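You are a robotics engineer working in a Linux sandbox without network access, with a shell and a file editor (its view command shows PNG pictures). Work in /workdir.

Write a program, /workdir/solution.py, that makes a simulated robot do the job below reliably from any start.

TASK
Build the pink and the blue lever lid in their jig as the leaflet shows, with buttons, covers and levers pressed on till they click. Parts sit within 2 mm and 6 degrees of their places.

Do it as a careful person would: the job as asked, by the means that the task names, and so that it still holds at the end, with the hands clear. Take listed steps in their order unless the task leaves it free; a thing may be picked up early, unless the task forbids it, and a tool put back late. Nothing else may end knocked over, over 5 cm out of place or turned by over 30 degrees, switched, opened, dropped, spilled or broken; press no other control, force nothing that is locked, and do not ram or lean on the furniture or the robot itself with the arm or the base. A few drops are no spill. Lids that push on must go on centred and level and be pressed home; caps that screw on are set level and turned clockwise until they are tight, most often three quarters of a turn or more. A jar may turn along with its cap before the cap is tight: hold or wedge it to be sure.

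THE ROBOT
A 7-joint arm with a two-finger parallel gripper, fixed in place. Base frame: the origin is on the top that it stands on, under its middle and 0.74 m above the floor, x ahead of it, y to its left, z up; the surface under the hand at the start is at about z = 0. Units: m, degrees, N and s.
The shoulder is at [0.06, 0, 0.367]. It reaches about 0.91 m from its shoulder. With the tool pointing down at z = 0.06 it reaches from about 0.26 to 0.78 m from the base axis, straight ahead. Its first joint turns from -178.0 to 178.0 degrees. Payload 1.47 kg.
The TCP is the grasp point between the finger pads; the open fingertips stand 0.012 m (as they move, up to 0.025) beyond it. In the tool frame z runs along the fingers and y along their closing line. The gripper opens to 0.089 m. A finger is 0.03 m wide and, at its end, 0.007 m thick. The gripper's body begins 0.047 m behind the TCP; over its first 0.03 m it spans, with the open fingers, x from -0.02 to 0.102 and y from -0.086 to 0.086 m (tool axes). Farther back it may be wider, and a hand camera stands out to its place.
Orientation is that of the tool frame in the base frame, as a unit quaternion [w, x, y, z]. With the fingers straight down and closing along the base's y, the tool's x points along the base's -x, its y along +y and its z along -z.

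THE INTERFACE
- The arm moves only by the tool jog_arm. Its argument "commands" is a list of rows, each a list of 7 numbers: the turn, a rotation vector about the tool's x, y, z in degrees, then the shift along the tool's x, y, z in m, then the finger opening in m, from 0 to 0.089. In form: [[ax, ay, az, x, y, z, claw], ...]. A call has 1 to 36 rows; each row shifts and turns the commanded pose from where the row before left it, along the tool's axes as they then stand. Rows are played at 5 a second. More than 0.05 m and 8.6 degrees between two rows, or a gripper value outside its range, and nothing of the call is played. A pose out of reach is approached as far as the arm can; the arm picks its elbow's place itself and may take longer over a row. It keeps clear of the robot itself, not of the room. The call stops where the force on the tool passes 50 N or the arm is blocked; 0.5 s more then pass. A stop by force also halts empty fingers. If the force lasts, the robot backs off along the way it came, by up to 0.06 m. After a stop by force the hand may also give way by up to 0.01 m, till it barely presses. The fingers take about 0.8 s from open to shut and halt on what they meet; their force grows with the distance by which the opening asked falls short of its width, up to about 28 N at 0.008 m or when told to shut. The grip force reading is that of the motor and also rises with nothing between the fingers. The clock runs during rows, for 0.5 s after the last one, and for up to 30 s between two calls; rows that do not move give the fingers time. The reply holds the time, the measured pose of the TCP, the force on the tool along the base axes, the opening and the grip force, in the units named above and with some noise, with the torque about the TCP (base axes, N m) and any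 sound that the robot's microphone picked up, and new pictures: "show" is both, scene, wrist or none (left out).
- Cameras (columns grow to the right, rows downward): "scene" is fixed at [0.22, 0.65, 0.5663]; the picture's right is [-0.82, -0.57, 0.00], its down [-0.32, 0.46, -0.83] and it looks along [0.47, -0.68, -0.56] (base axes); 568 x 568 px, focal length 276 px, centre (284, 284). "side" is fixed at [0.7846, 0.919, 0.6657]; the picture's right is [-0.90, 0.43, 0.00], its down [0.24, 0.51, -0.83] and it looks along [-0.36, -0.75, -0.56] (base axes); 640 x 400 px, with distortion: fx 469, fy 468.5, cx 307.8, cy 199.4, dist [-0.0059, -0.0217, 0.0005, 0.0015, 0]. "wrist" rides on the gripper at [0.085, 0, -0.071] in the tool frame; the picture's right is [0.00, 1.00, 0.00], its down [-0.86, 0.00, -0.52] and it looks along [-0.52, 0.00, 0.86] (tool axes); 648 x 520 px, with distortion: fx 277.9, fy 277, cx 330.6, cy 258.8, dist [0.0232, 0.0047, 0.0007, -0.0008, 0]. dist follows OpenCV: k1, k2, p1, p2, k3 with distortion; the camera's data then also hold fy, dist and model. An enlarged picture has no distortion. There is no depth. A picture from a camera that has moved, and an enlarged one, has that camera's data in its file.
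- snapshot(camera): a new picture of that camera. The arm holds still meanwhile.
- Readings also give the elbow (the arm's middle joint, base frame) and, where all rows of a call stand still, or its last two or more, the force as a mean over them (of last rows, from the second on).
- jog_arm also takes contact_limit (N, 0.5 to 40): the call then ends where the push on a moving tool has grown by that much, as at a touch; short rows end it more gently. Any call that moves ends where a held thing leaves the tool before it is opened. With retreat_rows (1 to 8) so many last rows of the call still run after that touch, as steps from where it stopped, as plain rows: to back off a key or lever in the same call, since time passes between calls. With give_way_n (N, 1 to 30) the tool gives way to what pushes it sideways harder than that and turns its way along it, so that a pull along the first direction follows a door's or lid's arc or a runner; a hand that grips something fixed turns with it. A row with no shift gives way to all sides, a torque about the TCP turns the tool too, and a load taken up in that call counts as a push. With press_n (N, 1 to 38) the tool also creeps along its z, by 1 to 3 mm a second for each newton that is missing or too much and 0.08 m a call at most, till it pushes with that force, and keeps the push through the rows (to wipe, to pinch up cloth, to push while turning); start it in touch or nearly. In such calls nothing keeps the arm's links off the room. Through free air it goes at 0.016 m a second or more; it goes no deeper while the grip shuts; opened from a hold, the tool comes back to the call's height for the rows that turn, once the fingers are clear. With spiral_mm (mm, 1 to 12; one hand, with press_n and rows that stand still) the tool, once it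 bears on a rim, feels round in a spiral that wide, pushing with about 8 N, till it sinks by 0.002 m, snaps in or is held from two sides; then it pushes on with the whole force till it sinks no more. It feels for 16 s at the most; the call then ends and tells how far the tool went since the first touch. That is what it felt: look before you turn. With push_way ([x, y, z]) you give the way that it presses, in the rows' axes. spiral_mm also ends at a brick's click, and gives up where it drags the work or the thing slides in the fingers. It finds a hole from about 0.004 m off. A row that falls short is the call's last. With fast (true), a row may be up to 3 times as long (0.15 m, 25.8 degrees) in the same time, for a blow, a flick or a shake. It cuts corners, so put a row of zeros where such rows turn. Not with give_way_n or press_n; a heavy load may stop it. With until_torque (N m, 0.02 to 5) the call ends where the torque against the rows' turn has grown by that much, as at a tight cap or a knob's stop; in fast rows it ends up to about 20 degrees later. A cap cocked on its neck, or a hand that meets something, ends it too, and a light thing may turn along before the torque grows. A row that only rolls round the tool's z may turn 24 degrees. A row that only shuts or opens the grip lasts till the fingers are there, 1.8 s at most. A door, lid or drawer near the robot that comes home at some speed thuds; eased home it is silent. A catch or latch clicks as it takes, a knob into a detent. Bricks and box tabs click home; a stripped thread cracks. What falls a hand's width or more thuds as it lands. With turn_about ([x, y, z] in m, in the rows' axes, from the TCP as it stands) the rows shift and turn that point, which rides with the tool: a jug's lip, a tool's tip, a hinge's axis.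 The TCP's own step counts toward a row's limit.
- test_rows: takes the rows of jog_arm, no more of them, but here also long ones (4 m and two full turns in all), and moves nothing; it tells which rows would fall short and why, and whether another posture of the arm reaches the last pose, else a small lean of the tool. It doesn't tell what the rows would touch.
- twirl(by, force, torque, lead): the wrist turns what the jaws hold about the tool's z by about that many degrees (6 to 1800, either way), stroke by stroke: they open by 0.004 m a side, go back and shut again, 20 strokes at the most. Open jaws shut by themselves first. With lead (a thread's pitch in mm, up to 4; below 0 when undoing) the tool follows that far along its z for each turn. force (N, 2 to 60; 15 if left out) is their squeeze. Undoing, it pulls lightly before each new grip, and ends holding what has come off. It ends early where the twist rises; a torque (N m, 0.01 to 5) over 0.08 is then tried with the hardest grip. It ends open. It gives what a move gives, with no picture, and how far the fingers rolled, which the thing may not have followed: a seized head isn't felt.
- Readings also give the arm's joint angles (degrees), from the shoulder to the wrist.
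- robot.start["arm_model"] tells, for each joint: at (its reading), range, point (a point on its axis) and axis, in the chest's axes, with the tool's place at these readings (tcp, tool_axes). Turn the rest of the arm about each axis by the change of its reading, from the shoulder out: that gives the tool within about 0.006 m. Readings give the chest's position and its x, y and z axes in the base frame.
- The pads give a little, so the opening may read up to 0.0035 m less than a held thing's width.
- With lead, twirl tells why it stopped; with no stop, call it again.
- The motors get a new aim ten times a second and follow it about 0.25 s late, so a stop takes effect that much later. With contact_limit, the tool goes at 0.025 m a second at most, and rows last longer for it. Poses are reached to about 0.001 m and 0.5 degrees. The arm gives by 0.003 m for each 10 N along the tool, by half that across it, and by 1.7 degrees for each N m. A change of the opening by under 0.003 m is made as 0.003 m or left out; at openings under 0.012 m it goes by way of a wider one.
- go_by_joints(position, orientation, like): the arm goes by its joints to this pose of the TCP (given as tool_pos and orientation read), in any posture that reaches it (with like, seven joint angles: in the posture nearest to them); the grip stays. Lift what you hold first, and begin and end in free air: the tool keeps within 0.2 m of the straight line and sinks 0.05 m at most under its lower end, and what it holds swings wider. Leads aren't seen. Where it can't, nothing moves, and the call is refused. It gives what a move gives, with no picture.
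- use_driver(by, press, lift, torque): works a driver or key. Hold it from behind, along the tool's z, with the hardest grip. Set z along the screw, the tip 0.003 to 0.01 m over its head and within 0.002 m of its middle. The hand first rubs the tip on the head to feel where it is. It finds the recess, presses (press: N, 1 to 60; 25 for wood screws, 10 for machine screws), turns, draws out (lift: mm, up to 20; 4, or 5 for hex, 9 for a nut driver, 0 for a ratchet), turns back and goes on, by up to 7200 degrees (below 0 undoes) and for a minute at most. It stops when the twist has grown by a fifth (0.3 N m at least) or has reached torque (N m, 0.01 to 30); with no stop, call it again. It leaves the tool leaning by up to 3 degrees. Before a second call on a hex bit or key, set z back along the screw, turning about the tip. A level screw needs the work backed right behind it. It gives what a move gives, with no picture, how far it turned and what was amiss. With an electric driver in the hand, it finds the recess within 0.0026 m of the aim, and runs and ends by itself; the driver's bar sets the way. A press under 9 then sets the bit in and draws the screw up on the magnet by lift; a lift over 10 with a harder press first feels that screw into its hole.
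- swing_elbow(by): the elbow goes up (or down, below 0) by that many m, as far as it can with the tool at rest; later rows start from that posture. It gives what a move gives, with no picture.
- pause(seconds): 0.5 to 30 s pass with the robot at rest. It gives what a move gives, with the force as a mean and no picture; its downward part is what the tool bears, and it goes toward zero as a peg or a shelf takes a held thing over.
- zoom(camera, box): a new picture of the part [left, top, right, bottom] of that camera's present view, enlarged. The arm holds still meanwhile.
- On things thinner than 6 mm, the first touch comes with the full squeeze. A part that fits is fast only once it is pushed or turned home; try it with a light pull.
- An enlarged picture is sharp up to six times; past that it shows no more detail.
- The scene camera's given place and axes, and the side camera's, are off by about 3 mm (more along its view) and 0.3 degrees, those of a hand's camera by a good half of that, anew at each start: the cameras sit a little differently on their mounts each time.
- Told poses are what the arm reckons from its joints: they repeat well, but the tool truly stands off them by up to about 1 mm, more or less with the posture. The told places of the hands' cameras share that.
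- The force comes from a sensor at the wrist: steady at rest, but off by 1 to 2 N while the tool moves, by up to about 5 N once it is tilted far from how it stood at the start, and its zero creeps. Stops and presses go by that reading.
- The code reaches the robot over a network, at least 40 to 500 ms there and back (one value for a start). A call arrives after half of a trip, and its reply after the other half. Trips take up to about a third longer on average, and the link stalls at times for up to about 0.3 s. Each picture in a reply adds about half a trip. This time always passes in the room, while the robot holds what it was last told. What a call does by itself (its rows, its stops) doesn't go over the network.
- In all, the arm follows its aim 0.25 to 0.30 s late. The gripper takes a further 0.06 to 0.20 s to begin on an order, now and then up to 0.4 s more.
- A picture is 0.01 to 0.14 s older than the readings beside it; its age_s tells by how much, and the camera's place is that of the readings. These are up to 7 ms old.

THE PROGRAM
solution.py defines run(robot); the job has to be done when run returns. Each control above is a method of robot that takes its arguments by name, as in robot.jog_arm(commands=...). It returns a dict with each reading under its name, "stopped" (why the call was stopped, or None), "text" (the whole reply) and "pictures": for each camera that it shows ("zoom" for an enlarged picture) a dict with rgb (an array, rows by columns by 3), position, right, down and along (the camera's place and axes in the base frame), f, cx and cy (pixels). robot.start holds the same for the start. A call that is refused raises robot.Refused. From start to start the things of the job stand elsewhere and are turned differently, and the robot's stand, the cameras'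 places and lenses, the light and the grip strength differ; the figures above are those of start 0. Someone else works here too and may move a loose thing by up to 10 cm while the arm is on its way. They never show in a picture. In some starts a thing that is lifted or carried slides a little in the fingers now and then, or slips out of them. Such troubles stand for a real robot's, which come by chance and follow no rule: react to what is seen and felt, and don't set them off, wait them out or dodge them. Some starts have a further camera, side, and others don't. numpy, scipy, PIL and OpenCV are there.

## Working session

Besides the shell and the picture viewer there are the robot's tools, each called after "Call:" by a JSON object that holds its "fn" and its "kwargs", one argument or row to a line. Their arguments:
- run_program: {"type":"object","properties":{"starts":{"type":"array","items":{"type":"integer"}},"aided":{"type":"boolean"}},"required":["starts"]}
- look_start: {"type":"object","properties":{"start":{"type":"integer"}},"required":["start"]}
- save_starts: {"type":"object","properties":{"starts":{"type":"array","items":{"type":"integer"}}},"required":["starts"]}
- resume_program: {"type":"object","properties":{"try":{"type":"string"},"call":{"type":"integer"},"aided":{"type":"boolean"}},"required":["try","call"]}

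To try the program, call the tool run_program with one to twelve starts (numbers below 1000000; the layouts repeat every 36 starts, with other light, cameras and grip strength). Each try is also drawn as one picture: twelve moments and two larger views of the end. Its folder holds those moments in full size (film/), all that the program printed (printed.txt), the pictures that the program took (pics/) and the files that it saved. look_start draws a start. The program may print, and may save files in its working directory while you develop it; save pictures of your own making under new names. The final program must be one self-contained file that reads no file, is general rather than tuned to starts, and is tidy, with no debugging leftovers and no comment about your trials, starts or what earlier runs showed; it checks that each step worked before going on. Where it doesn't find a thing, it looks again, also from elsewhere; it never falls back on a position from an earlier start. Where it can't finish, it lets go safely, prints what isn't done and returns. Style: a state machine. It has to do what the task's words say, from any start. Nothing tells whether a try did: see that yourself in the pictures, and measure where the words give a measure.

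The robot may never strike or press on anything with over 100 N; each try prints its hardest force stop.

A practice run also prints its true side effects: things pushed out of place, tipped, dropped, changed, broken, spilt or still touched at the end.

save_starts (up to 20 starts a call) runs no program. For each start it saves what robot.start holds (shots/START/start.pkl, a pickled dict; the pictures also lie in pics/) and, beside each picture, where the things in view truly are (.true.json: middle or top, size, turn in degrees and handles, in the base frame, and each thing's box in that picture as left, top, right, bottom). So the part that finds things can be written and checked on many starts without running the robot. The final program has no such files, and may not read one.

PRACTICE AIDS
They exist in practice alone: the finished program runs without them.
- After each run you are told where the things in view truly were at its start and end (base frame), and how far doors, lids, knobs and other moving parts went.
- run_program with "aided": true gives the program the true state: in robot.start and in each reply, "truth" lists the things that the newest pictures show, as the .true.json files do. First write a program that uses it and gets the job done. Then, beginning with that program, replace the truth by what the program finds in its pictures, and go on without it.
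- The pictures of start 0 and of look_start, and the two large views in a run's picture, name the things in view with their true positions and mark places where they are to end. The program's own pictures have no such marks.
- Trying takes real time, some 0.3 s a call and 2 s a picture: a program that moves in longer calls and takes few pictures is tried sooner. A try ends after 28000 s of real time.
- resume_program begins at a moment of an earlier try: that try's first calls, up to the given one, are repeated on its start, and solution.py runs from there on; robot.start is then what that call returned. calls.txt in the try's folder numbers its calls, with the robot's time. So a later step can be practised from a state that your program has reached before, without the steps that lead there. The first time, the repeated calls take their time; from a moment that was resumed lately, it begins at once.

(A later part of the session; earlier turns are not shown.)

```bash
cd /workdir/runs; grep -v '^   t' 017_start2/log.txt | cut -c1-260 | sed -n '/STATE approach lever pink/,$p' | head -50; echo; grep -B3 -A1 'no longer where' 017_start2/log.txt | grep -v '^   t'| cut -c1-200;  grep -B4 -A1 'no longer where' 017_start0/log.txt | cut -c1-200; grep -v '^   t' 017_start0/log.txt | cut -c1-200 | sed -n '/STATE choose spring pink/,/not in its place/p'; sed -n '/STATE grasp valve pink 127/,/TROUBLE/p' 017_start2/log.txt | cut -c1-220
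```

```text
STATE approach lever pink 639 s
   view 67
  seen lever pale [473.6 132.9  -2.8   4.6  -7.5  68.5] (781, 0.9, 1.0, 0.64) w4.0; doubts
   view 68
  stereo [472.4 129.1   2.8   4.7  -2.6  68.9] 0.53; [472.3 129.    2.9   4.6  -2.6  68.9] 0.53; [471.3 127.5   5.3   1.2  -3.2  68.5] 0.47;
plan lever [472.4 129.1   2.8   4.7  -2.6  68.9] [ 14.9 418.3  30.9  11.3  -8.2  54.1] open 31.8 cost 5.3 True
   view 69
  seen lever pale [472.5 129.3   1.5   2.8  -3.8  69.1] (973, 0.93, 1.0, 0.72) w3.7; doubts
   view 70
  stereo [472.6 129.5   2.5   1.5  -4.8  69.4] 0.62; [472.6 129.5   2.6   1.4  -4.8  69.4] 0.62; [472.6 129.5   2.6   1.4  -4.7  69.4] 0.62;
plan lever [472.6 129.5   2.5   1.5  -4.8  69.4] [ 15.  418.7  30.6  11.4  -8.2  54.4] open 31.8 cost 3.3 True
STATE grasp lever pink 658 s
grasped 18.0 [-0.5 -0.5  0.4 -0.1 -0.1 -0.2]
STATE carry lever pink 662 s
STATE insert lever pink 669 s
   view 71
held [-0.3 -0.   0.3] [0.  0.7 0.1] 0.54; [-0.4 -0.   0.6] [0.  1.3 0. ] 0.56;
base cover [-0.  -0.1  0. ] [ 0.   0.  -0.2] 0.58
insert 0 height 61.8 off [-0.  -0.3  0.6]
STATE release lever pink 675 s
   view 72
seated [ 1.5  0.7 -0.4  0.  -1.3 -0.6] 0.50 238
STATE press lever pink 678 s
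pressed 1 force 24.4 [-0.7 -0.9 -1. ]
STATE next_step lever pink 702 s
STATE choose lever blue 702 s
TROUBLE the hand cannot get at it
STATE recover lever blue 702 s
STATE choose lever blue 703 s
TROUBLE the hand cannot get at it
STATE recover lever blue 703 s
STATE choose lever blue 703 s
   view 73
  seen lever pale [  -3.2 -101.4    6.1   -6.4    0.6 -177.7] (452, 0.83, 0.46, 0.16) w0.1; doubts
TROUBLE the hand cannot get at it
STATE recover lever blue 712 s
STATE choose lever blue 713 s
   view 74
  seen lever pale [  -4.1 -101.4    6.1   -6.     0.7 -178.1] (460, 0.85, 0.47, 0.15) w0.1; doubts
TROUBLE the hand cannot get at it
STATE recover lever blue 716 s
STATE choose lever blue 717 s
   view 75
  seen lever pale [   4.3 -101.3    5.8    0.7   -4.3   -2.3] (452, 0.83, 0.46, 0.16) w0.1; doubts [ -39. -106.]
TROUBLE the hand cannot get at it
STATE recover lever blue 720 s
STATE choose lever blue 721 s
   view 76
  seen lever pale [   2.9 -101.1    5.8    0.5   -4.4   -2.8] (445, 0.82, 0.45, 0.15) w0.1; doubts [ -40. -106.]
TROUBLE the hand cannot get at it

   view 19
  seen doubts [ 388. -184.] [505. -37.] [ 447. -159.] [ 368. -111.]
TROUBLE it is no longer where it was
STATE recover valve pink 138 s
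--
   view 42
  seen doubts
TROUBLE it is no longer where it was
STATE recover spring pink 347 s
--
   view 48
  seen doubts [569. -34.] [566. -25.]
TROUBLE it is no longer where it was
STATE recover spring blue 424 s
--
   view 50
  seen doubts [567. -30.]
TROUBLE it is no longer where it was
STATE recover spring blue 443 s
   t309.4 [  9.2 226.   92.   11.   -8.9  50.8] J [  19.   -5.   -1.  174.   86.    9. -127.] F [-0.3  1.1 -0.4] g26.4   
   t310.5 [  9.2 225.8  92.   11.   -8.9  50.8] J [  19.   -5.   -1.  174.   86.    9. -127.] F [-0.4  1.1 -0.4] g26.4   
   view 36
  seen doubts [320.  -8.] [287.  42.] [291.  50.]
TROUBLE it is no longer where it was
STATE recover spring pink 313 s
STATE choose spring pink 288 s
plan spring [289.3  47.3   0.    0.    0.    0. ] [ 11.5 233.4  33.8 -10.5   9.3  48.5] open 26.5 cost 4.2 True
STATE approach spring pink 290 s
   view 33
  seen spring wire [289.7  47.2   0.    0.    0.    0. ] (136, 0.55, 1.0, 0.43) w4.0; doubts [313.  -7.]
plan spring [289.7  47.2   0.    0.    0.    0. ] [ 11.8 235.2  33.8  10.4  -9.3  48.2] open 26.5 cost 4.2 True
   view 34
  seen spring wire [288.7  45.8   0.    0.    0.    0. ] (69, 0.36, 1.0, 0.4) w4.0; doubts [321.  -8.]
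plan spring [288.7  45.8   0.    0.    0.    0. ] [ 11.1 232.6  33.8 -10.5   9.2  48.9] open 26.5 cost 4.2 True
   view 35
  seen spring wire [289.3  47.4   0.    0.    0.    0. ] (139, 0.57, 1.0, 0.44) w4.0; doubts [313.  -8.]
plan spring [289.3  47.4   0.    0.    0.    0. ] [ 11.9 234.8  33.8  10.4  -9.3  48.1] open 26.5 cost 4.2 True
   view 36
  seen doubts [320.  -8.] [287.  42.] [291.  50.]
TROUBLE it is no longer where it was
STATE recover spring pink 313 s
STATE choose spring pink 314 s
   view 37
  seen cover blue [325.2 -31.9  -0.    0.    0.  141.4] (3094, 0.83, 1.0, 0.75) w1.6 (old); rest black [ 260.3 -103.1    0.     0.     0.   -45.3] (1318, 0.82, 1.0, 0.4) w1.4; spring wire [289.4  46.6
plan spring [289.4  46.6   0.    0.    0.    0. ] [ 11.5 233.1  33.8   0.4  14.   -1.5] open 26.5 cost 4.2 True
STATE approach spring pink 325 s
   view 38
  seen spring wire [290.1  46.4   0.    0.    0.    0. ] (48, 0.38, 0.24, 0.43) w0.1; doubts
plan spring [290.1  46.4   0.    0.    0.    0. ] [ 11.4 233.7  33.8   0.3  14.   -1.4] open 26.5 cost 4.2 True
STATE grasp spring pink 333 s
grasped 12.8 [ 0.5 -0.3 -0.5 -0.   0.2  0.1]
STATE carry spring pink 338 s
STATE insert spring pink 340 s
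   view 39
held [ 0.4 -0.1  0.2] [-0.2  0.6  0. ] 0.44; [-3.9  0.1  3. ] [ -0.1 -11.6  -0. ] 0.56;
base stopper [0.3 0.  0. ] [ 0.  0. -0.] 0.66
insert 0 height 55.9 off [ 0.   0.2 22.6]
   view 40
held [-0.5  0.1  0.7] [-0.   0.2 -0. ] 0.60; [-0.7  0.   1. ] [ 0.   0.4 -0. ] 0.60;
base stopper [0.1 0.1 0. ] [ 0.  0. -0.] 0.64
insert 1 height 55.1 off [ 0.2  0.8 21.8]
insert 2 height 54.9 off [ 1.2  0.9 21.6]
insert 3 height 55.2 off [-0.4  1.1 21.9]
insert 4 height 55.2 off [ 0.5 -0.2 21.9]
insert 5 height 55.1 off [-0.1  1.8 21.8]
insert 6 height 55.1 off [-0.6 -0.8 21.8]
insert 7 height 55.0 off [ 2.3  0.7 21.7]
insert 8 height 38.3 off [-1.   1.2  5. ]
STATE release spring pink 392 s
   view 41
seated [ 1.8 -0.5  0.  -0.  -0.   0. ] 0.10 85
TROUBLE it is not in its place
STATE choose spring pink 396 s
   view 42
  seen lever pale [466.5  62.5   1.2  -2.8  -5.2 -44. ] (1109, 0.98, 1.0, 0.66) w1.4; button red [484.2 306.9   0.    0.    0.    0. ] (197, 0.94, 1.0, 0.67) w1.7 (old); button red [439.6  21.2   0.  
   view 43
  seen cover blue [325.1 -31.3  -0.    0.    0.  141.6] (3507, 0.88, 1.0, 0.76) w1.5 (old); rest black [ 260.4 -101.8    0.     0.     0.   -44.7] (1144, 0.72, 0.99, 0.37) w1.3; lever pale [103.    6.
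   view 44
  seen doubts [ -7. 245.]
   view 45
  seen lever pale [554.6 378.7  -0.3  -3.4  -5.7 -48.4] (1028, 0.94, 1.0, 0.63) w1.4; button red [484.  306.8   0.    0.    0.    0. ] (216, 0.94, 1.0, 0.81) w1.2 (old); doubts [684. 321.]
   view 46
  seen doubts
   view 47
  seen cover pink [ 763.6  224.8   -0.    -0.    -0.  -171.6] (3140, 0.93, 0.97, 0.71) w1.2; lever pale [553.5 380.3  -1.6  -4.3  -4.5 -49. ] (1186, 0.96, 1.0, 0.71) w1.8; rest black [683.2 321.6   0.
   view 48
  seen stopper blue [331.1 -24.   25.5  78.8  62.6 -78.8] (1759, 0.63, 1.0, 0.27) w1.3 (old); rest black [ 259.9 -104.8    0.     0.     0.   134.8] (1148, 0.77, 1.0, 0.55) w1.3; doubts
   view 49
  seen rest black [ 259.  -105.4    0.     0.     0.   -44.7] (917, 0.63, 1.0, 0.64) w1.2; doubts
   view 50
  seen doubts
   view 51
  seen cover pink [ 763.8  224.3   -0.    -0.    -0.  -172.1] (3387, 0.87, 1.0, 0.74) w1.7; doubts [465.  62.] [690. 301.] [438.  20.]
   view 52
  seen lever pale [553.8 379.6   0.7  -3.4  -4.2 -49.2] (974, 0.96, 1.0, 0.78) w1.4; button red [482.7 306.7   0.    0.    0.    0. ] (215, 0.95, 1.0, 0.8) w1.4 (old); doubts [728. 387.] [665. 342.]
   view 53
  seen doubts [323. -30.] [ 12. 198.]
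   view 54
  seen doubts [ 14. 198.]
   view 55
  seen lever pale [466.6  61.    1.   -3.8  -4.9 -44. ] (1173, 0.98, 1.0, 0.72) w1.5; button red [439.3  19.8   0.    0.    0.    0. ] (243, 0.95, 1.0, 0.81) w1.4; doubts [484. 306.]
   view 56
  seen doubts [ 258. -119.] [   7. -111.]
   view 57
  seen doubts [   6. -110.]
   view 58
  seen doubts
   view 59
  seen rest black [ 259.7 -105.8    0.     0.     0.   135.1] (1038, 0.69, 1.0, 0.64) w1.3; doubts
   view 60
  seen doubts [557. 376.]
   view 61
  seen doubts [ -2. 183.]
   view 62
  seen doubts [ -6. 183.]
   view 63
  seen doubts
   view 64
  seen cover blue [325.  -30.9  -0.    0.    0.  141.4] (2788, 0.8, 1.0, 0.75) w1.5 (old); rest black [ 260.  -102.     0.     0.     0.   134.9] (1234, 0.8, 1.0, 0.44) w1.4; button red [440.   20.8  
   view 65
  seen cover pink [ 762.9  224.    -0.    -0.    -0.  -171.7] (3102, 0.88, 1.0, 0.71) w1.4; rest black [682.6 320.3   0.    0.    0.  134.8] (1551, 0.86, 1.0, 0.58) w1.7; doubts
   view 66
  seen rest black [683.7 319.2   0.    0.    0.  135. ] (1543, 0.88, 1.0, 0.48) w1.7; lever pale [554.3 379.7   1.2  -3.   -4.6 -49.1] (853, 0.84, 1.0, 0.77) w1.4; button red [483.6 306.    0.    0.  
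   view 67
  seen lever pale [554.1 378.9   0.1  -4.5  -4.8 -48.9] (1181, 0.97, 1.0, 0.77) w1.8; button red [483.5 305.5   0.    0.    0.    0. ] (240, 0.95, 1.0, 0.8) w1.7 (old); doubts
   view 68
  seen cover pink [ 763.8  225.2   -0.    -0.    -0.  -172. ] (3331, 0.89, 1.0, 0.72) w1.7; doubts [683. 321.] [464.  62.]
   view 69
  seen cover blue [325.2 -31.4  -0.    0.    0.  141.3] (2712, 0.65, 1.0, 0.67) w1.8 (old); rest black [ 260.8 -103.4    0.     0.     0.   135.2] (1359, 0.82, 1.0, 0.54) w1.5; doubts [ 83. -64.]
   view 70
  seen doubts [105. -21.]
   view 71
  seen rest black [ 260.7 -104.     0.     0.     0.   135. ] (1710, 0.84, 1.0, 0.49) w1.9; doubts
   view 72
  seen cover blue [324.6 -30.9  -0.    0.    0.  141.5] (3188, 0.92, 1.0, 0.72) w1.3 (old); lever pale [467.   62.7   2.1  -1.7  -5.3 -44.4] (1025, 0.97, 1.0, 0.81) w1.5; rest black [ 259.7 -102.2    
   view 73
  seen cover pink [ 763.6  224.6   -0.    -0.    -0.  -171.6] (3173, 0.98, 0.91, 0.72) w0.9 (old); lever pale [553.8 379.8  -0.6  -3.4  -5.  -48.9] (1182, 0.95, 1.0, 0.68) w1.8; rest black [683.3 321.
   view 74
  seen cover pink [ 763.4  224.2    0.    -0.    -0.  -171.9] (3111, 0.94, 0.95, 0.72) w1.1 (old); lever pale [554.3 381.7  -3.1   0.2  -3.1 -49. ] (1138, 0.95, 1.0, 0.7) w1.7; rest black [682.5 320.7
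   view 75
  seen doubts
   view 76
  seen doubts [  11. -104.] [ 256. -122.]
   view 77
  seen lever pale [   8.1  -99.7   11.5  -12.8    0.5 -173.7] (548, 0.91, 0.46, 0.16) w0.4; doubts [   7. -110.] [  52. -100.]
   view 78
  seen doubts [ 49. 191.] [323. -13.]
   view 79
  seen doubts [ 37. 191.]
   view 80
  seen doubts
   view 81
  seen lever pale [554.1 379.1   1.   -4.7  -5.5 -48.9] (1170, 0.96, 1.0, 0.74) w1.7; button red [483.3 305.8   0.    0.    0.    0. ] (253, 0.96, 1.0, 0.79) w1.7 (old); doubts
   view 82
  seen lever pale [466.5  62.5   1.8  -2.5  -5.2 -43.9] (1100, 0.97, 1.0, 0.64) w1.4; button red [439.8  21.    0.    0.    0.    0. ] (231, 0.93, 1.0, 0.8) w1.3; doubts [763. 224.] [350. -31.]
   view 83
  seen lever pale [466.8  63.3   2.3  -2.7  -5.4 -45. ] (1279, 0.9, 1.0, 0.62) w1.8; button red [439.4  21.1   0.    0.    0.    0. ] (220, 0.88, 1.0, 0.74) w1.8; doubts [323. -30.] [ 259. -102.]
   view 84
  seen cover pink [ 764.4  222.7   -0.    -0.    -0.  -172. ] (3171, 0.88, 1.0, 0.61) w1.5; rest black [684.2 318.4  -0.    0.    0.  -45.1] (1160, 0.77, 1.0, 0.58) w1.3; doubts
TROUBLE not everything could be found
STATE recover spring pink 686 s
STATE choose spring pink 689 s
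   view 85
  seen lever pale [555.  380.5   0.9  -3.1  -4.5 -49.2] (869, 0.75, 1.0, 0.58) w1.4; button red [483.7 306.3   0.    0.    0.    0. ] (186, 0.87, 1.0, 0.77) w1.5 (old); doubts [466.  62.] [439.  20.]
   view 86
  seen button red [483.8 305.2   0.    0.    0.    0. ] (231, 0.9, 1.0, 0.74) w1.8 (old); doubts
   view 87
  seen lever pale [555.1 380.3  -6.    0.6  -3.6 -49.1] (1121, 0.97, 1.0, 0.77) w1.7; doubts [683. 320.]
   view 88
  seen cover blue [323.9 -32.4  -0.    0.    0.  141.6] (2772, 0.74, 1.0, 0.7) w1.6 (old); lever pale [467.2  61.8   0.8  -2.   -6.9 -45.7] (967, 0.88, 1.0, 0.58) w1.3; button red [438.8  19.4   0.   
   view 89
  seen cover pink [ 764.5  223.    -0.    -0.    -0.  -172. ] (3237, 0.89, 1.0, 0.61) w1.5; rest black [684.3 319.    0.    0.    0.  134.8] (1154, 0.76, 1.0, 0.59) w1.3; doubts
   view 90
  seen rest black [ 259.8 -104.6    0.     0.     0.   -45.1] (1073, 0.7, 1.0, 0.6) w1.3; doubts [332.  -9.]
   view 91
  seen doubts [ 66. 200.]
   view 92
  seen doubts [ 35. 200.]
   view 93
  seen doubts
   view 94
  seen doubts [ 260. -120.] [   5. -111.]
   view 95
  seen cover pink [ 763.2  223.7   -0.    -0.    -0.  -172. ] (3112, 0.94, 0.96, 0.71) w1.1; lever pale [554.1 381.3  -3.3   0.2  -3.1 -49. ] (1135, 0.95, 1.0, 0.7) w1.7; rest black [682.2 320.3   0. 
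   view 96
  seen cover pink [ 764.1  224.1   -0.    -0.    -0.  -172.1] (3406, 0.88, 1.0, 0.73) w1.7; doubts [466.  63.] [691. 301.] [439.  21.]
   view 97
  seen doubts [323. -30.] [ 10. 198.] [ 280. -101.]
   view 98
  seen doubts [ 11. 198.]
   view 99
  seen doubts [561. 378.]
   view 100
  seen lever pale [554.1 379.7   0.8  -3.4  -4.4 -49.1] (973, 0.96, 1.0, 0.79) w1.4; button red [483.  306.7   0.    0.    0.    0. ] (216, 0.95, 1.0, 0.83) w1.4 (old); doubts [729. 387.]
   view 101
  seen cover pink [ 763.9  224.    -0.    -0.    -0.  -171.6] (3224, 0.99, 0.93, 0.74) w1.0 (old); lever pale [553.9 379.7  -0.3  -3.5  -5.3 -48.9] (1181, 0.96, 1.0, 0.68) w1.8; rest black [683.4 320.
   view 102
  seen rest black [ 260.1 -103.6    0.     0.     0.   135.1] (1712, 0.84, 1.0, 0.5) w1.9; doubts
   view 103
  seen cover blue [324.1 -30.9  -0.    0.    0.  141.3] (2767, 0.79, 1.0, 0.73) w1.6 (old); rest black [ 259.  -102.2    0.     0.     0.   135.2] (1549, 0.86, 1.0, 0.45) w1.6; lever pale [467.   63.4
   view 104
  seen rest black [ 260.4 -105.5    0.     0.     0.   -44.9] (1039, 0.69, 1.0, 0.64) w1.3; doubts
   view 105
  seen doubts [  1. 184.]
   view 106
  seen doubts [ -1. 183.]
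   view 107
  seen doubts
   view 108
  seen cover blue [324.2 -32.1  -0.    0.    0.  141.2] (1357, 0.38, 1.0, 0.58) w1.2 (old); rest black [ 259.1 -104.6    0.     0.     0.   134.7] (1307, 0.82, 1.0, 0.53) w1.5; button red [438.9  19.9
   view 109
  seen cover pink [ 764.3  224.8   -0.    -0.    -0.  -172.1] (3335, 0.89, 1.0, 0.71) w1.7; doubts [691. 305.] [464.  61.]
   view 110
  seen lever pale [466.2  62.9   2.3  -2.5  -4.9 -44.4] (945, 0.97, 0.99, 0.76) w1.3; button red [438.9  20.9   0.    0.    0.    0. ] (209, 0.93, 1.0, 0.8) w1.3; doubts [323. -30.]
   view 111
  seen cover pink [ 763.4  224.7   -0.    -0.    -0.  -171.6] (3171, 0.93, 0.98, 0.72) w1.2; lever pale [553.5 380.4  -0.9  -4.3  -4.3 -48.9] (1186, 0.97, 1.0, 0.75) w1.8; rest black [683.1 321.6   0.
   view 112
  seen lever pale [554.2 379.2   1.2  -4.9  -5.3 -49. ] (1179, 0.97, 1.0, 0.74) w1.7; button red [483.4 305.9   0.    0.    0.    0. ] (255, 0.96, 1.0, 0.8) w1.7 (old); doubts
   view 113
  seen doubts
   view 114
  seen doubts
   view 115
  seen lever pale [  -7.7 -101.6   -1.3    7.6   -0.9  172.1] (588, 0.62, 0.93, 0.15) w1.0; doubts [ 258. -123.] [  45. -102.]
   view 116
  seen doubts [  9. -99.] [   7. -110.] [  52. -100.]
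   view 117
  seen cover blue [324.8 -30.7  -0.    0.    0.  141.6] (2819, 0.79, 1.0, 0.74) w1.6 (old); rest black [ 260.3 -102.2    0.     0.     0.   -44.8] (1302, 0.82, 1.0, 0.46) w1.4; button red [439.7  21.5
< truncated lines 280-306 >
... -102.7    0.     0.     0.   135. ] (1550, 0.85, 1.0, 0.44) w1.7; lever pale [467.6  62.7
   view 130
  seen doubts
   view 131
  seen doubts [ 49. 191.] [325. -22.]
   view 132
  seen doubts [ 38. 191.]
   view 133
  seen rest black [ 259.8 -105.     0.     0.     0.   135.1] (926, 0.63, 1.0, 0.65) w1.2; doubts
   view 134
  seen cover pink [ 764.5  223.4   -0.    -0.    -0.  -172. ] (3246, 0.9, 1.0, 0.61) w1.5; rest black [684.2 319.3   0.    0.    0.  134.9] (1156, 0.76, 1.0, 0.57) w1.3; doubts
   view 135
  seen cover blue [324.9 -32.   -0.    0.    0.  141.4] (3213, 0.82, 1.0, 0.76) w1.8 (old); lever pale [467.3  62.1   2.9  -2.4  -6.8 -44.7] (1199, 0.95, 1.0, 0.68) w1.7; button red [439.8  19.9   0. 
   view 136
  seen lever pale [554.5 378.9   0.2  -4.6  -4.5 -48.9] (1180, 0.97, 1.0, 0.78) w1.7; button red [484.  305.5   0.    0.    0.    0. ] (239, 0.95, 1.0, 0.79) w1.7 (old); doubts
   view 137
  seen doubts
   view 138
  seen cover pink [ 764.   224.    -0.    -0.    -0.  -172.1] (3402, 0.88, 1.0, 0.73) w1.7; doubts [466.  62.] [691. 301.] [439.  20.]
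   view 139
  seen cover blue [324.8 -31.   -0.    0.    0.  141.3] (2831, 0.68, 1.0, 0.65) w1.8 (old); rest black [ 260.5 -103.2    0.     0.     0.   -44.6] (1374, 0.83, 1.0, 0.51) w1.5; doubts [ 81. -66.]
   view 140
  seen doubts [105. -23.]
   view 141
  seen doubts [ 259. -119.] [   6. -111.]
   view 142
  seen cover pink [ 763.4  224.2   -0.    -0.    -0.  -171.6] (3154, 0.98, 0.91, 0.73) w0.9 (old); lever pale [553.8 380.   -0.2  -3.7  -5.3 -49. ] (1182, 0.96, 1.0, 0.69) w1.8; rest black [683.2 321.
   view 143
  seen doubts [ -0. 183.]
   view 144
  seen doubts [ -3. 183.]
   view 145
  seen doubts [554. 373.]
   view 146
  seen rest black [ 260.3 -104.4    0.     0.     0.   135. ] (1716, 0.84, 1.0, 0.49) w1.9; doubts
   view 147
  seen rest black [ 260.2 -106.1    0.     0.     0.   -45. ] (989, 0.65, 1.0, 0.63) w1.3 (old); doubts
   view 148
  seen stopper blue [326.8 -20.3  25.5  77.5  63.6 -77.5] (1964, 0.82, 1.0, 0.35) w1.2 (old); rest black [ 259.7 -104.3    0.     0.     0.   134.7] (1290, 0.8, 1.0, 0.53) w1.5; button red [440.   20.
   view 149
  seen lever pale [554.8 379.8   0.7  -3.5  -4.4 -49.1] (971, 0.95, 1.0, 0.79) w1.4; button red [483.6 306.9  -0.    0.    0.    0. ] (215, 0.95, 1.0, 0.82) w1.4 (old); doubts [729. 387.] [667. 345.]
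   view 150
  seen rest black [683.3 321.7   0.    0.    0.  -45. ] (1220, 0.86, 1.0, 0.51) w3.6; spring wire [728.1 388.9   0.    0.    0.    0. ] (176, 0.69, 1.0, 0.41) w3.7; doubts [555. 379.]
   view 151
  seen doubts [101. 214.]
   view 152
  seen doubts [ 91. 214.]
   view 153
  seen cover pink [ 764.5  224.6   -0.    -0.    -0.  -172.2] (3336, 0.89, 1.0, 0.72) w1.7; doubts [684. 321.] [464.  62.]
   view 154
  seen cover pink [ 763.5  224.4   -0.    -0.    -0.  -171.6] (3197, 0.94, 0.98, 0.72) w1.2; lever pale [553.4 380.3  -1.5  -4.1  -3.9 -49.1] (1186, 0.97, 1.0, 0.71) w1.8; rest black [683.2 321.5   0.
   view 155
  seen doubts [323. -30.] [ 10. 198.]
   view 156
  seen doubts [ 11. 198.]
   view 157
  seen doubts
   view 158
  seen doubts
   view 159
  seen doubts [  10. -105.] [ 257. -123.]
   view 160
  seen cover blue [324.5 -30.6  -0.    0.    0.  141.4] (2776, 0.8, 1.0, 0.75) w1.5 (old); rest black [ 259.6 -101.7    0.     0.     0.   -45. ] (1226, 0.8, 1.0, 0.44) w1.4; button red [439.3  21.1  
   view 161
  seen lever pale [554.5 379.4   0.8  -3.4  -4.4 -49.3] (925, 0.95, 1.0, 0.73) w1.3; button red [483.3 306.7   0.    0.    0.    0. ] (225, 0.94, 1.0, 0.84) w1.3 (old); doubts [683. 321.]
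   view 162
  seen cover pink [ 764.6  224.1   -0.    -0.    -0.  -171.9] (3540, 0.94, 1.0, 0.74) w1.8; rest black [684.8 321.1   0.    0.    0.  134.3] (1564, 0.86, 1.0, 0.48) w1.6 (old); button red [483.9 307. 
   view 163
  seen button red [483.7 305.3   0.    0.    0.    0. ] (204, 0.89, 1.0, 0.79) w1.4 (old); doubts [555. 379.] [447.  86.]
   view 164
  seen rest black [684.1 320.    0.    0.    0.  134.7] (1502, 0.88, 1.0, 0.45) w1.6 (old); lever pale [553.5 380.5  -0.1  -2.7  -4.  -49.1] (771, 0.8, 1.0, 0.76) w1.3; spring wire [729.3 387.4   0.  
   view 165
  seen cover pink [ 763.4  223.5   -0.    -0.    -0.  -171.9] (2862, 0.84, 1.0, 0.64) w1.4; rest black [683.  319.3   0.    0.    0.  -44.9] (1236, 0.79, 1.0, 0.6) w1.4 (old); doubts [574. 356.]
   view 166
  seen doubts
   view 167
  seen doubts [-25. 186.]
   view 168
  seen doubts [-41. 186.]
TROUBLE not everything could be found
STATE recover spring pink 1302 s
STATE choose spring pink 1303 s
   view 169
  seen button red [483.  307.2   0.    0.    0.    0. ] (215, 0.92, 1.0, 0.78) w1.5 (old); doubts
   view 170
  seen cover pink [ 763.5  224.6   -0.    -0.    -0.  -172. ] (3409, 0.92, 1.0, 0.71) w1.3; lever pale [555.3 381.3  -1.4  -1.5  -8.4 -49.5] (1198, 0.96, 1.0, 0.68) w1.8; rest black [683.  321.2   0. 
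   view 171
  seen doubts
   view 172
  seen cover blue [324.2 -30.9  -0.    0.    0.  141.9] (2496, 0.73, 1.0, 0.75) w1.5 (old); rest black [ 259.  -102.2    0.     0.     0.   134.9] (1416, 0.84, 1.0, 0.43) w1.5; lever pale [467.   63.2
   view 173
  seen cover pink [ 762.8  224.    -0.    -0.    -0.  -172.1] (3164, 0.94, 0.97, 0.71) w1.2; lever pale [554.  381.6  -3.2   0.1  -3.2 -49. ] (1133, 0.95, 1.0, 0.7) w1.7; rest black [682.1 320.6   0. 
   view 174
  seen doubts [ 50. 192.] [325. -23.]
   view 175
  seen doubts [ 38. 192.]
   view 176
  seen rest black [ 259.1 -105.1    0.     0.     0.   135. ] (920, 0.63, 1.0, 0.64) w1.2; doubts
   view 177
  seen cover pink [ 764.2  223.9   -0.    -0.    -0.  -172.2] (3392, 0.88, 1.0, 0.74) w1.7; doubts [466.  62.] [691. 301.] [439.  21.]
   view 178
  seen lever pale [554.3 379.1   0.3  -4.7  -4.8 -48.8] (1179, 0.97, 1.0, 0.76) w1.7; button red [483.8 305.6   0.    0.    0.    0. ] (240, 0.96, 1.0, 0.79) w1.7 (old); doubts
   view 179
  seen cover blue [324.  -31.7  -0.    0.    0.  141.1] (2239, 0.56, 1.0, 0.63) w1.8 (old); lever pale [466.2  63.1   1.3  -0.4  -2.4 -42.9] (995, 0.88, 1.0, 0.6) w1.4; button red [438.7  20.3   0.   
   view 180
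  seen doubts [557. 375.]
   view 181
  seen cover pink [ 763.5  224.5   -0.    -0.    -0.  -171.5] (3264, 0.98, 0.94, 0.73) w1.0 (old); lever pale [553.7 380.   -0.5  -3.6  -4.9 -48.9] (1180, 0.96, 1.0, 0.68) w1.8; rest black [683.2 321.
   view 182
  seen lever pale [466.5  62.5   1.6  -2.2  -4.8 -44.4] (918, 0.98, 0.97, 0.82) w1.2; button red [438.7  20.8   0.    0.    0.    0. ] (211, 0.95, 1.0, 0.78) w1.3; doubts [323. -30.]
   view 183
  seen doubts [ 258. -119.] [   7. -111.]
   view 184
  seen rest black [ 260.4 -104.     0.     0.     0.   134.9] (1710, 0.84, 1.0, 0.5) w1.9; doubts
   view 185
  seen doubts [ -4. 183.]
   view 186
  seen doubts [ -7. 183.]
   view 187
  seen doubts
   view 188
  seen rest black [ 259.9 -105.5    0.     0.     0.   -44.9] (1020, 0.67, 1.0, 0.63) w1.3 (old); doubts
   view 189
  seen doubts [322. -22.] [ 259. -103.] [438.  21.] [484.  38.]
   view 190
  seen cover pink [ 764.   223.6   -0.    -0.    -0.  -171.9] (3235, 0.89, 1.0, 0.61) w1.5; rest black [683.6 319.7   0.    0.    0.  134.9] (1164, 0.77, 1.0, 0.57) w1.3 (old); doubts
   view 191
  seen lever pale [554.6 379.3   0.8  -4.6  -5.4 -48.9] (1171, 0.96, 1.0, 0.74) w1.8; button red [483.9 306.    0.    0.    0.    0. ] (254, 0.96, 1.0, 0.8) w1.7 (old); doubts
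   view 192
  seen doubts
   view 193
  seen doubts [308. -26.] [106. -21.] [328.  -6.] [442.  85.] [110.  23.]
   view 194
  seen cover pink [ 764.3  224.3   -0.    -0.    -0.  -172.2] (3321, 0.89, 1.0, 0.71) w1.7; doubts [684. 320.] [465.  63.]
   view 195
  seen rest black [683.6 319.7   0.    0.    0.  -45.1] (1504, 0.88, 1.0, 0.44) w1.6 (old); lever pale [553.5 380.7   0.2  -2.7  -4.1 -49.1] (785, 0.82, 1.0, 0.75) w1.3; spring wire [729.1 387.2   0. 
   view 196
  seen doubts [323. -30.] [ 10. 198.] [ 280. -100.]
   view 197
  seen doubts [ 13. 198.]
   view 198
  seen doubts
   view 199
  seen lever pale [  -3.8 -102.    20.7   10.1 -125.7  125.9] (398, 0.83, 0.42, 0.16) w0.1 (old); lever pale [  13.  -100.2    1.7 -179.7   -0.8   -2.7] (225, 0.41, 0.58, 0.16) w0.3 (old); doubts [ 25
   view 200
  seen cover blue [324.8 -31.1  -0.    0.    0.  141.4] (2775, 0.8, 1.0, 0.75) w1.5 (old); rest black [ 259.8 -102.3    0.     0.     0.   -45.2] (1231, 0.8, 1.0, 0.44) w1.4; button red [439.8  20.7  
   view 201
  seen doubts
   view 202
  seen lever pale [554.4 379.7   0.9  -3.4  -4.1 -49.2] (976, 0.96, 1.0, 0.79) w1.4; button red [483.3 306.8   0.    0.    0.    0. ] (215, 0.96, 1.0, 0.82) w1.4 (old); doubts [729. 387.] [666. 342.]
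   view 203
  seen doubts
   view 204
  seen cover pink [ 763.7  224.5   -0.    -0.    -0.  -171.5] (3233, 0.94, 0.99, 0.73) w1.3; lever pale [553.3 380.   -1.5  -4.2  -4.2 -48.9] (1194, 0.96, 1.0, 0.71) w1.8; rest black [683.2 321.4   0.
   view 205
  seen cover pink [ 764.7  224.5   -0.    -0.    -0.  -171.8] (3529, 0.94, 1.0, 0.73) w1.8; rest black [684.8 321.5   0.    0.    0.  134.3] (1558, 0.86, 1.0, 0.48) w1.6 (old); button red [484.1 307.3
   view 206
  seen cover pink [ 763.8  223.3   -0.    -0.    -0.  -171.9] (2975, 0.88, 1.0, 0.63) w1.4; rest black [683.3 319.2  -0.    0.    0.  -45. ] (1199, 0.76, 1.0, 0.59) w1.4 (old); doubts [574. 356.]
   view 207
  seen doubts [ 30. 211.]
   view 208
  seen doubts [ 35. 211.]
TROUBLE not everything could be found
STATE recover spring pink 1585 s
STATE choose spring pink 1586 s
   view 209
  seen button red [483.4 305.8   0.    0.    0.    0. ] (202, 0.88, 1.0, 0.79) w1.4 (old); doubts [556. 381.] [447.  88.]
   view 210
  seen lever pale [554.3 379.1  -0.1  -3.2  -5.4 -48.5] (1026, 0.94, 1.0, 0.64) w1.4; button red [483.7 307.1   0.    0.    0.    0. ] (216, 0.93, 1.0, 0.81) w1.2 (old); doubts [684. 321.]
   view 211
  seen cover blue [324.7 -32.2  -0.    0.    0.  141.7] (3080, 0.74, 0.99, 0.7) w1.7 (old); lever pale [466.9  62.2   2.1   0.9  -2.4 -44.2] (1151, 0.98, 1.0, 0.85) w1.7; button red [439.5  19.6   0. 
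   view 212
  seen cover pink [ 764.4  223.2   -0.    -0.    -0.  -172.1] (3161, 0.87, 1.0, 0.63) w1.5; rest black [684.1 319.3   0.    0.    0.  -45.3] (1156, 0.76, 1.0, 0.59) w1.3 (old); doubts
   view 213
  seen stopper blue [326.6 -20.9  25.5  77.5  63.6 -77.5] (1996, 0.83, 1.0, 0.35) w1.2 (old); rest black [ 259.6 -104.9    0.     0.     0.   134.7] (1284, 0.8, 1.0, 0.52) w1.5; button red [439.5  19.
   view 214
  seen rest black [ 259.4 -105.5    0.     0.     0.   135. ] (934, 0.64, 1.0, 0.64) w1.2; doubts
   view 215
  seen doubts [ 61. 197.]
   view 216
  seen doubts [ 55. 197.]
   view 217
  seen doubts
   view 218
  seen doubts [322. -30.] [  9. 198.]
   view 219
  seen doubts [ 10. 198.]
   view 220
  seen rest black [684.  318.6   0.    0.    0.  134.8] (1549, 0.89, 1.0, 0.49) w1.7 (old); lever pale [554.4 379.8   0.1  -2.8  -4.6 -49.2] (844, 0.84, 1.0, 0.78) w1.4; button red [484.  305.9   0.  
   view 221
  seen cover pink [ 764.2  224.2   -0.    -0.    -0.  -172.2] (3355, 0.87, 1.0, 0.74) w1.7; doubts [467.  63.] [691. 302.] [440.  21.]
   view 222
  seen lever pale [554.9 379.7   0.   -3.4  -4.7 -49.2] (974, 0.96, 1.0, 0.8) w1.4; button red [483.4 307.3   0.    0.    0.    0. ] (217, 0.95, 1.0, 0.82) w1.4 (old); doubts [729. 387.] [666. 343.]
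   view 223
  seen doubts [ 259. -119.] [   8. -111.]
   view 224
  seen cover blue [324.9 -30.9  -0.    0.    0.  141.5] (2791, 0.8, 1.0, 0.75) w1.5 (old); rest black [ 260.  -102.     0.     0.     0.   -45.1] (1234, 0.8, 1.0, 0.43) w1.4; button red [439.8  20.9  
   view 225
  seen doubts [561. 378.]
   view 226
  seen doubts [  1. 183.]
   view 227
  seen doubts [ -1. 183.]
   view 228
  seen doubts
   view 229
  seen doubts [ 260. -106.]
   view 230
  seen cover pink [ 763.2  224.8   -0.    -0.    -0.  -171.8] (3161, 0.93, 0.97, 0.7) w1.2; lever pale [553.  380.3  -1.4  -4.3  -4.  -48.9] (1190, 0.96, 1.0, 0.71) w1.8; rest black [682.9 321.6   0. 
   view 231
  seen cover pink [ 764.3  224.7   -0.    -0.    -0.  -172.2] (3333, 0.89, 1.0, 0.72) w1.7; doubts [691. 305.] [465.  63.]
   view 232
  seen doubts
   view 233
  seen lever pale [554.3 379.   -0.1  -4.8  -4.6 -48.9] (1183, 0.97, 1.0, 0.78) w1.8; button red [483.8 305.7   0.    0.    0.    0. ] (241, 0.96, 1.0, 0.8) w1.7 (old); doubts
   view 234
  seen cover blue [324.2 -31.8  -0.    0.    0.  141.3] (3839, 0.94, 1.0, 0.74) w1.8 (old); lever pale [466.6  62.3   2.3  -2.9  -5.6 -44.8] (1184, 0.92, 1.0, 0.61) w1.7; button red [439.1  20.    0. 
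   view 235
  seen doubts [104.  25.]
   view 236
  seen rest black [684.2 319.5   0.    0.    0.  -45.2] (1505, 0.88, 1.0, 0.45) w1.6 (old); lever pale [554.2 379.6   1.1  -3.2  -4.5 -49.2] (780, 0.82, 1.0, 0.76) w1.3; spring wire [729.4 386.8   0. 
   view 237
  seen doubts
   view 238
  seen doubts [  10. -104.] [ 257. -123.]
   view 239
  seen cover blue [325.3 -31.3  -0.    0.    0.  141.2] (2872, 0.68, 1.0, 0.64) w1.9 (old); rest black [ 261.  -103.4    0.     0.     0.   -44.8] (1376, 0.83, 1.0, 0.51) w1.5; doubts [ 82. -66.]
   view 240
  seen doubts [105. -23.]
   view 241
  seen doubts
   view 242
  seen doubts [ 48. 191.] [323. -12.]
   view 243
  seen doubts [ 36. 191.]
   view 244
  seen cover pink [ 764.9  224.4   -0.    -0.    -0.  -171.8] (3539, 0.94, 1.0, 0.75) w1.8; rest black [685.  321.3   0.    0.    0.  -45.6] (1560, 0.86, 1.0, 0.48) w1.7 (old); button red [484.4 306.9
   view 245
  seen cover pink [ 763.5  224.5   -0.    -0.    -0.  -171.6] (3197, 0.98, 0.92, 0.72) w0.9 (old); lever pale [553.5 379.6  -0.2  -3.7  -5.1 -48.9] (1184, 0.96, 1.0, 0.67) w1.8; rest black [683.1 321.
   view 246
  seen lever pale [554.6 379.1   1.   -3.5  -4.3 -49.2] (925, 0.95, 1.0, 0.74) w1.3; button red [483.3 306.3   0.    0.    0.    0. ] (224, 0.94, 1.0, 0.83) w1.3 (old); doubts [683. 321.]
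   view 247
  seen lever pale [465.9  62.9   2.3  -2.2  -4.7 -44.5] (931, 0.97, 0.98, 0.8) w1.3; button red [438.5  20.9   0.    0.    0.    0. ] (207, 0.93, 1.0, 0.77) w1.3; doubts [322. -30.]
   view 248
  seen cover pink [ 762.6  223.9   -0.    -0.    -0.  -172. ] (3151, 0.94, 0.96, 0.7) w1.2 (old); lever pale [553.6 381.5  -3.2   0.4  -2.9 -48.9] (1143, 0.95, 1.0, 0.71) w1.7; rest black [681.8 320.4
   view 249
  seen doubts
   view 250
  seen doubts [-21. 194.]
   view 251
  seen doubts [-33. 194.]
TROUBLE not everything could be found
STATE give_up spring pink 1902 s
STATE grasp valve pink 127 s
   t127.1 [-12.8 390.5  49.    0.    0.1 152.7] J [ -13.   24.    0.  144.   -1.   12. -152.] F [0.4 0.3 0.1] g20.4   
   t128.3 [-12.8 390.4  48.9   0.    0.1 152.7] J [ -13.   24.    0.  144.   -1.   12. -152.] F [0.5 0.3 0.1] g0.0   
grasped 0.0 [ 0.8  0.2 -0.2  0.   0.1  0.1]
   t129.5 [-12.8 390.4  48.9   0.    0.1 152.7] J [ -13.   24.    0.  144.   -1.   12. -152.] F [0.4 0.2 0. ] g20.8   
   t130.6 [-12.8 390.1 109.1  -0.1   0.  152.7] J [ -14.   12.    1.  146.   -1.   22. -152.] F [ 0.2  0.4 -0.1] g20.8   
TROUBLE the fingers did not close on it
```

```bash
cd /workdir; ls; wc -l dev/src/*.py; cat dev/build.py; cat dev/dbg.py 2>/dev/null || cat dev/src/dbg.py
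```

```text
dev
pics
runs
shots
solution.py
start0
  209 dev/src/a_geometry.py
  117 dev/src/b_things.py
  217 dev/src/c_vision.py
  202 dev/src/d_arm.py
  169 dev/src/e_finding.py
  137 dev/src/f_moving.py
  114 dev/src/g_scouting.py
  133 dev/src/h_holding.py
  332 dev/src/i_job.py
 1630 total
import sys,glob
parts=[open(f).read() for f in sorted(glob.glob('/workdir/dev/src/*.py'))]
src='\n\n'.join(p.rstrip('\n')+'\n' for p in parts)
if sys.argv[1:]==['final']:
    src=''.join(l for l in src.splitlines(True) if not l.rstrip().endswith('#dbg'))
else:
    src+='\n'+open('/workdir/dev/dbg.py').read()+''.join('\n'+open(f).read() for f in sys.argv[1:])
compile(src,'solution.py','exec'); open('/workdir/solution.py','w').write(src)
import pickle as _pk, time as _tm
_N=[0]; _T0=_tm.time(); np.set_printoptions(precision=1,suppress=True,linewidth=220)
def show(T): return np.r_[place_of(T),turn_of(T)].round(1)
def note(*a):
    with open('log.txt','a') as f: print(*a,file=f)
def trace(arm,r):
    note('   t%.1f'%r.get('time',0),polar(arm.pose).round(1),'J',arm.joints.round(0),'F',arm.force.round(1),'g%.1f'%arm.gap,r.get('heard',''),r['stopped'] or '', 'REACH' if 'reach' in r['text'] else '')
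def keep(view,arm):
    _N[0]+=1; note('   view',_N[0])
    cv2.imwrite('v%03d.png'%_N[0],view.rgb[...,::-1])
    _pk.dump(dict(f=view.focal,cx=view.centre[0]+.5,cy=view.centre[1]+.5,pose=view.pose,hand=arm.pose,gap=arm.gap),open('v%03d.pkl'%_N[0],'wb'))
```

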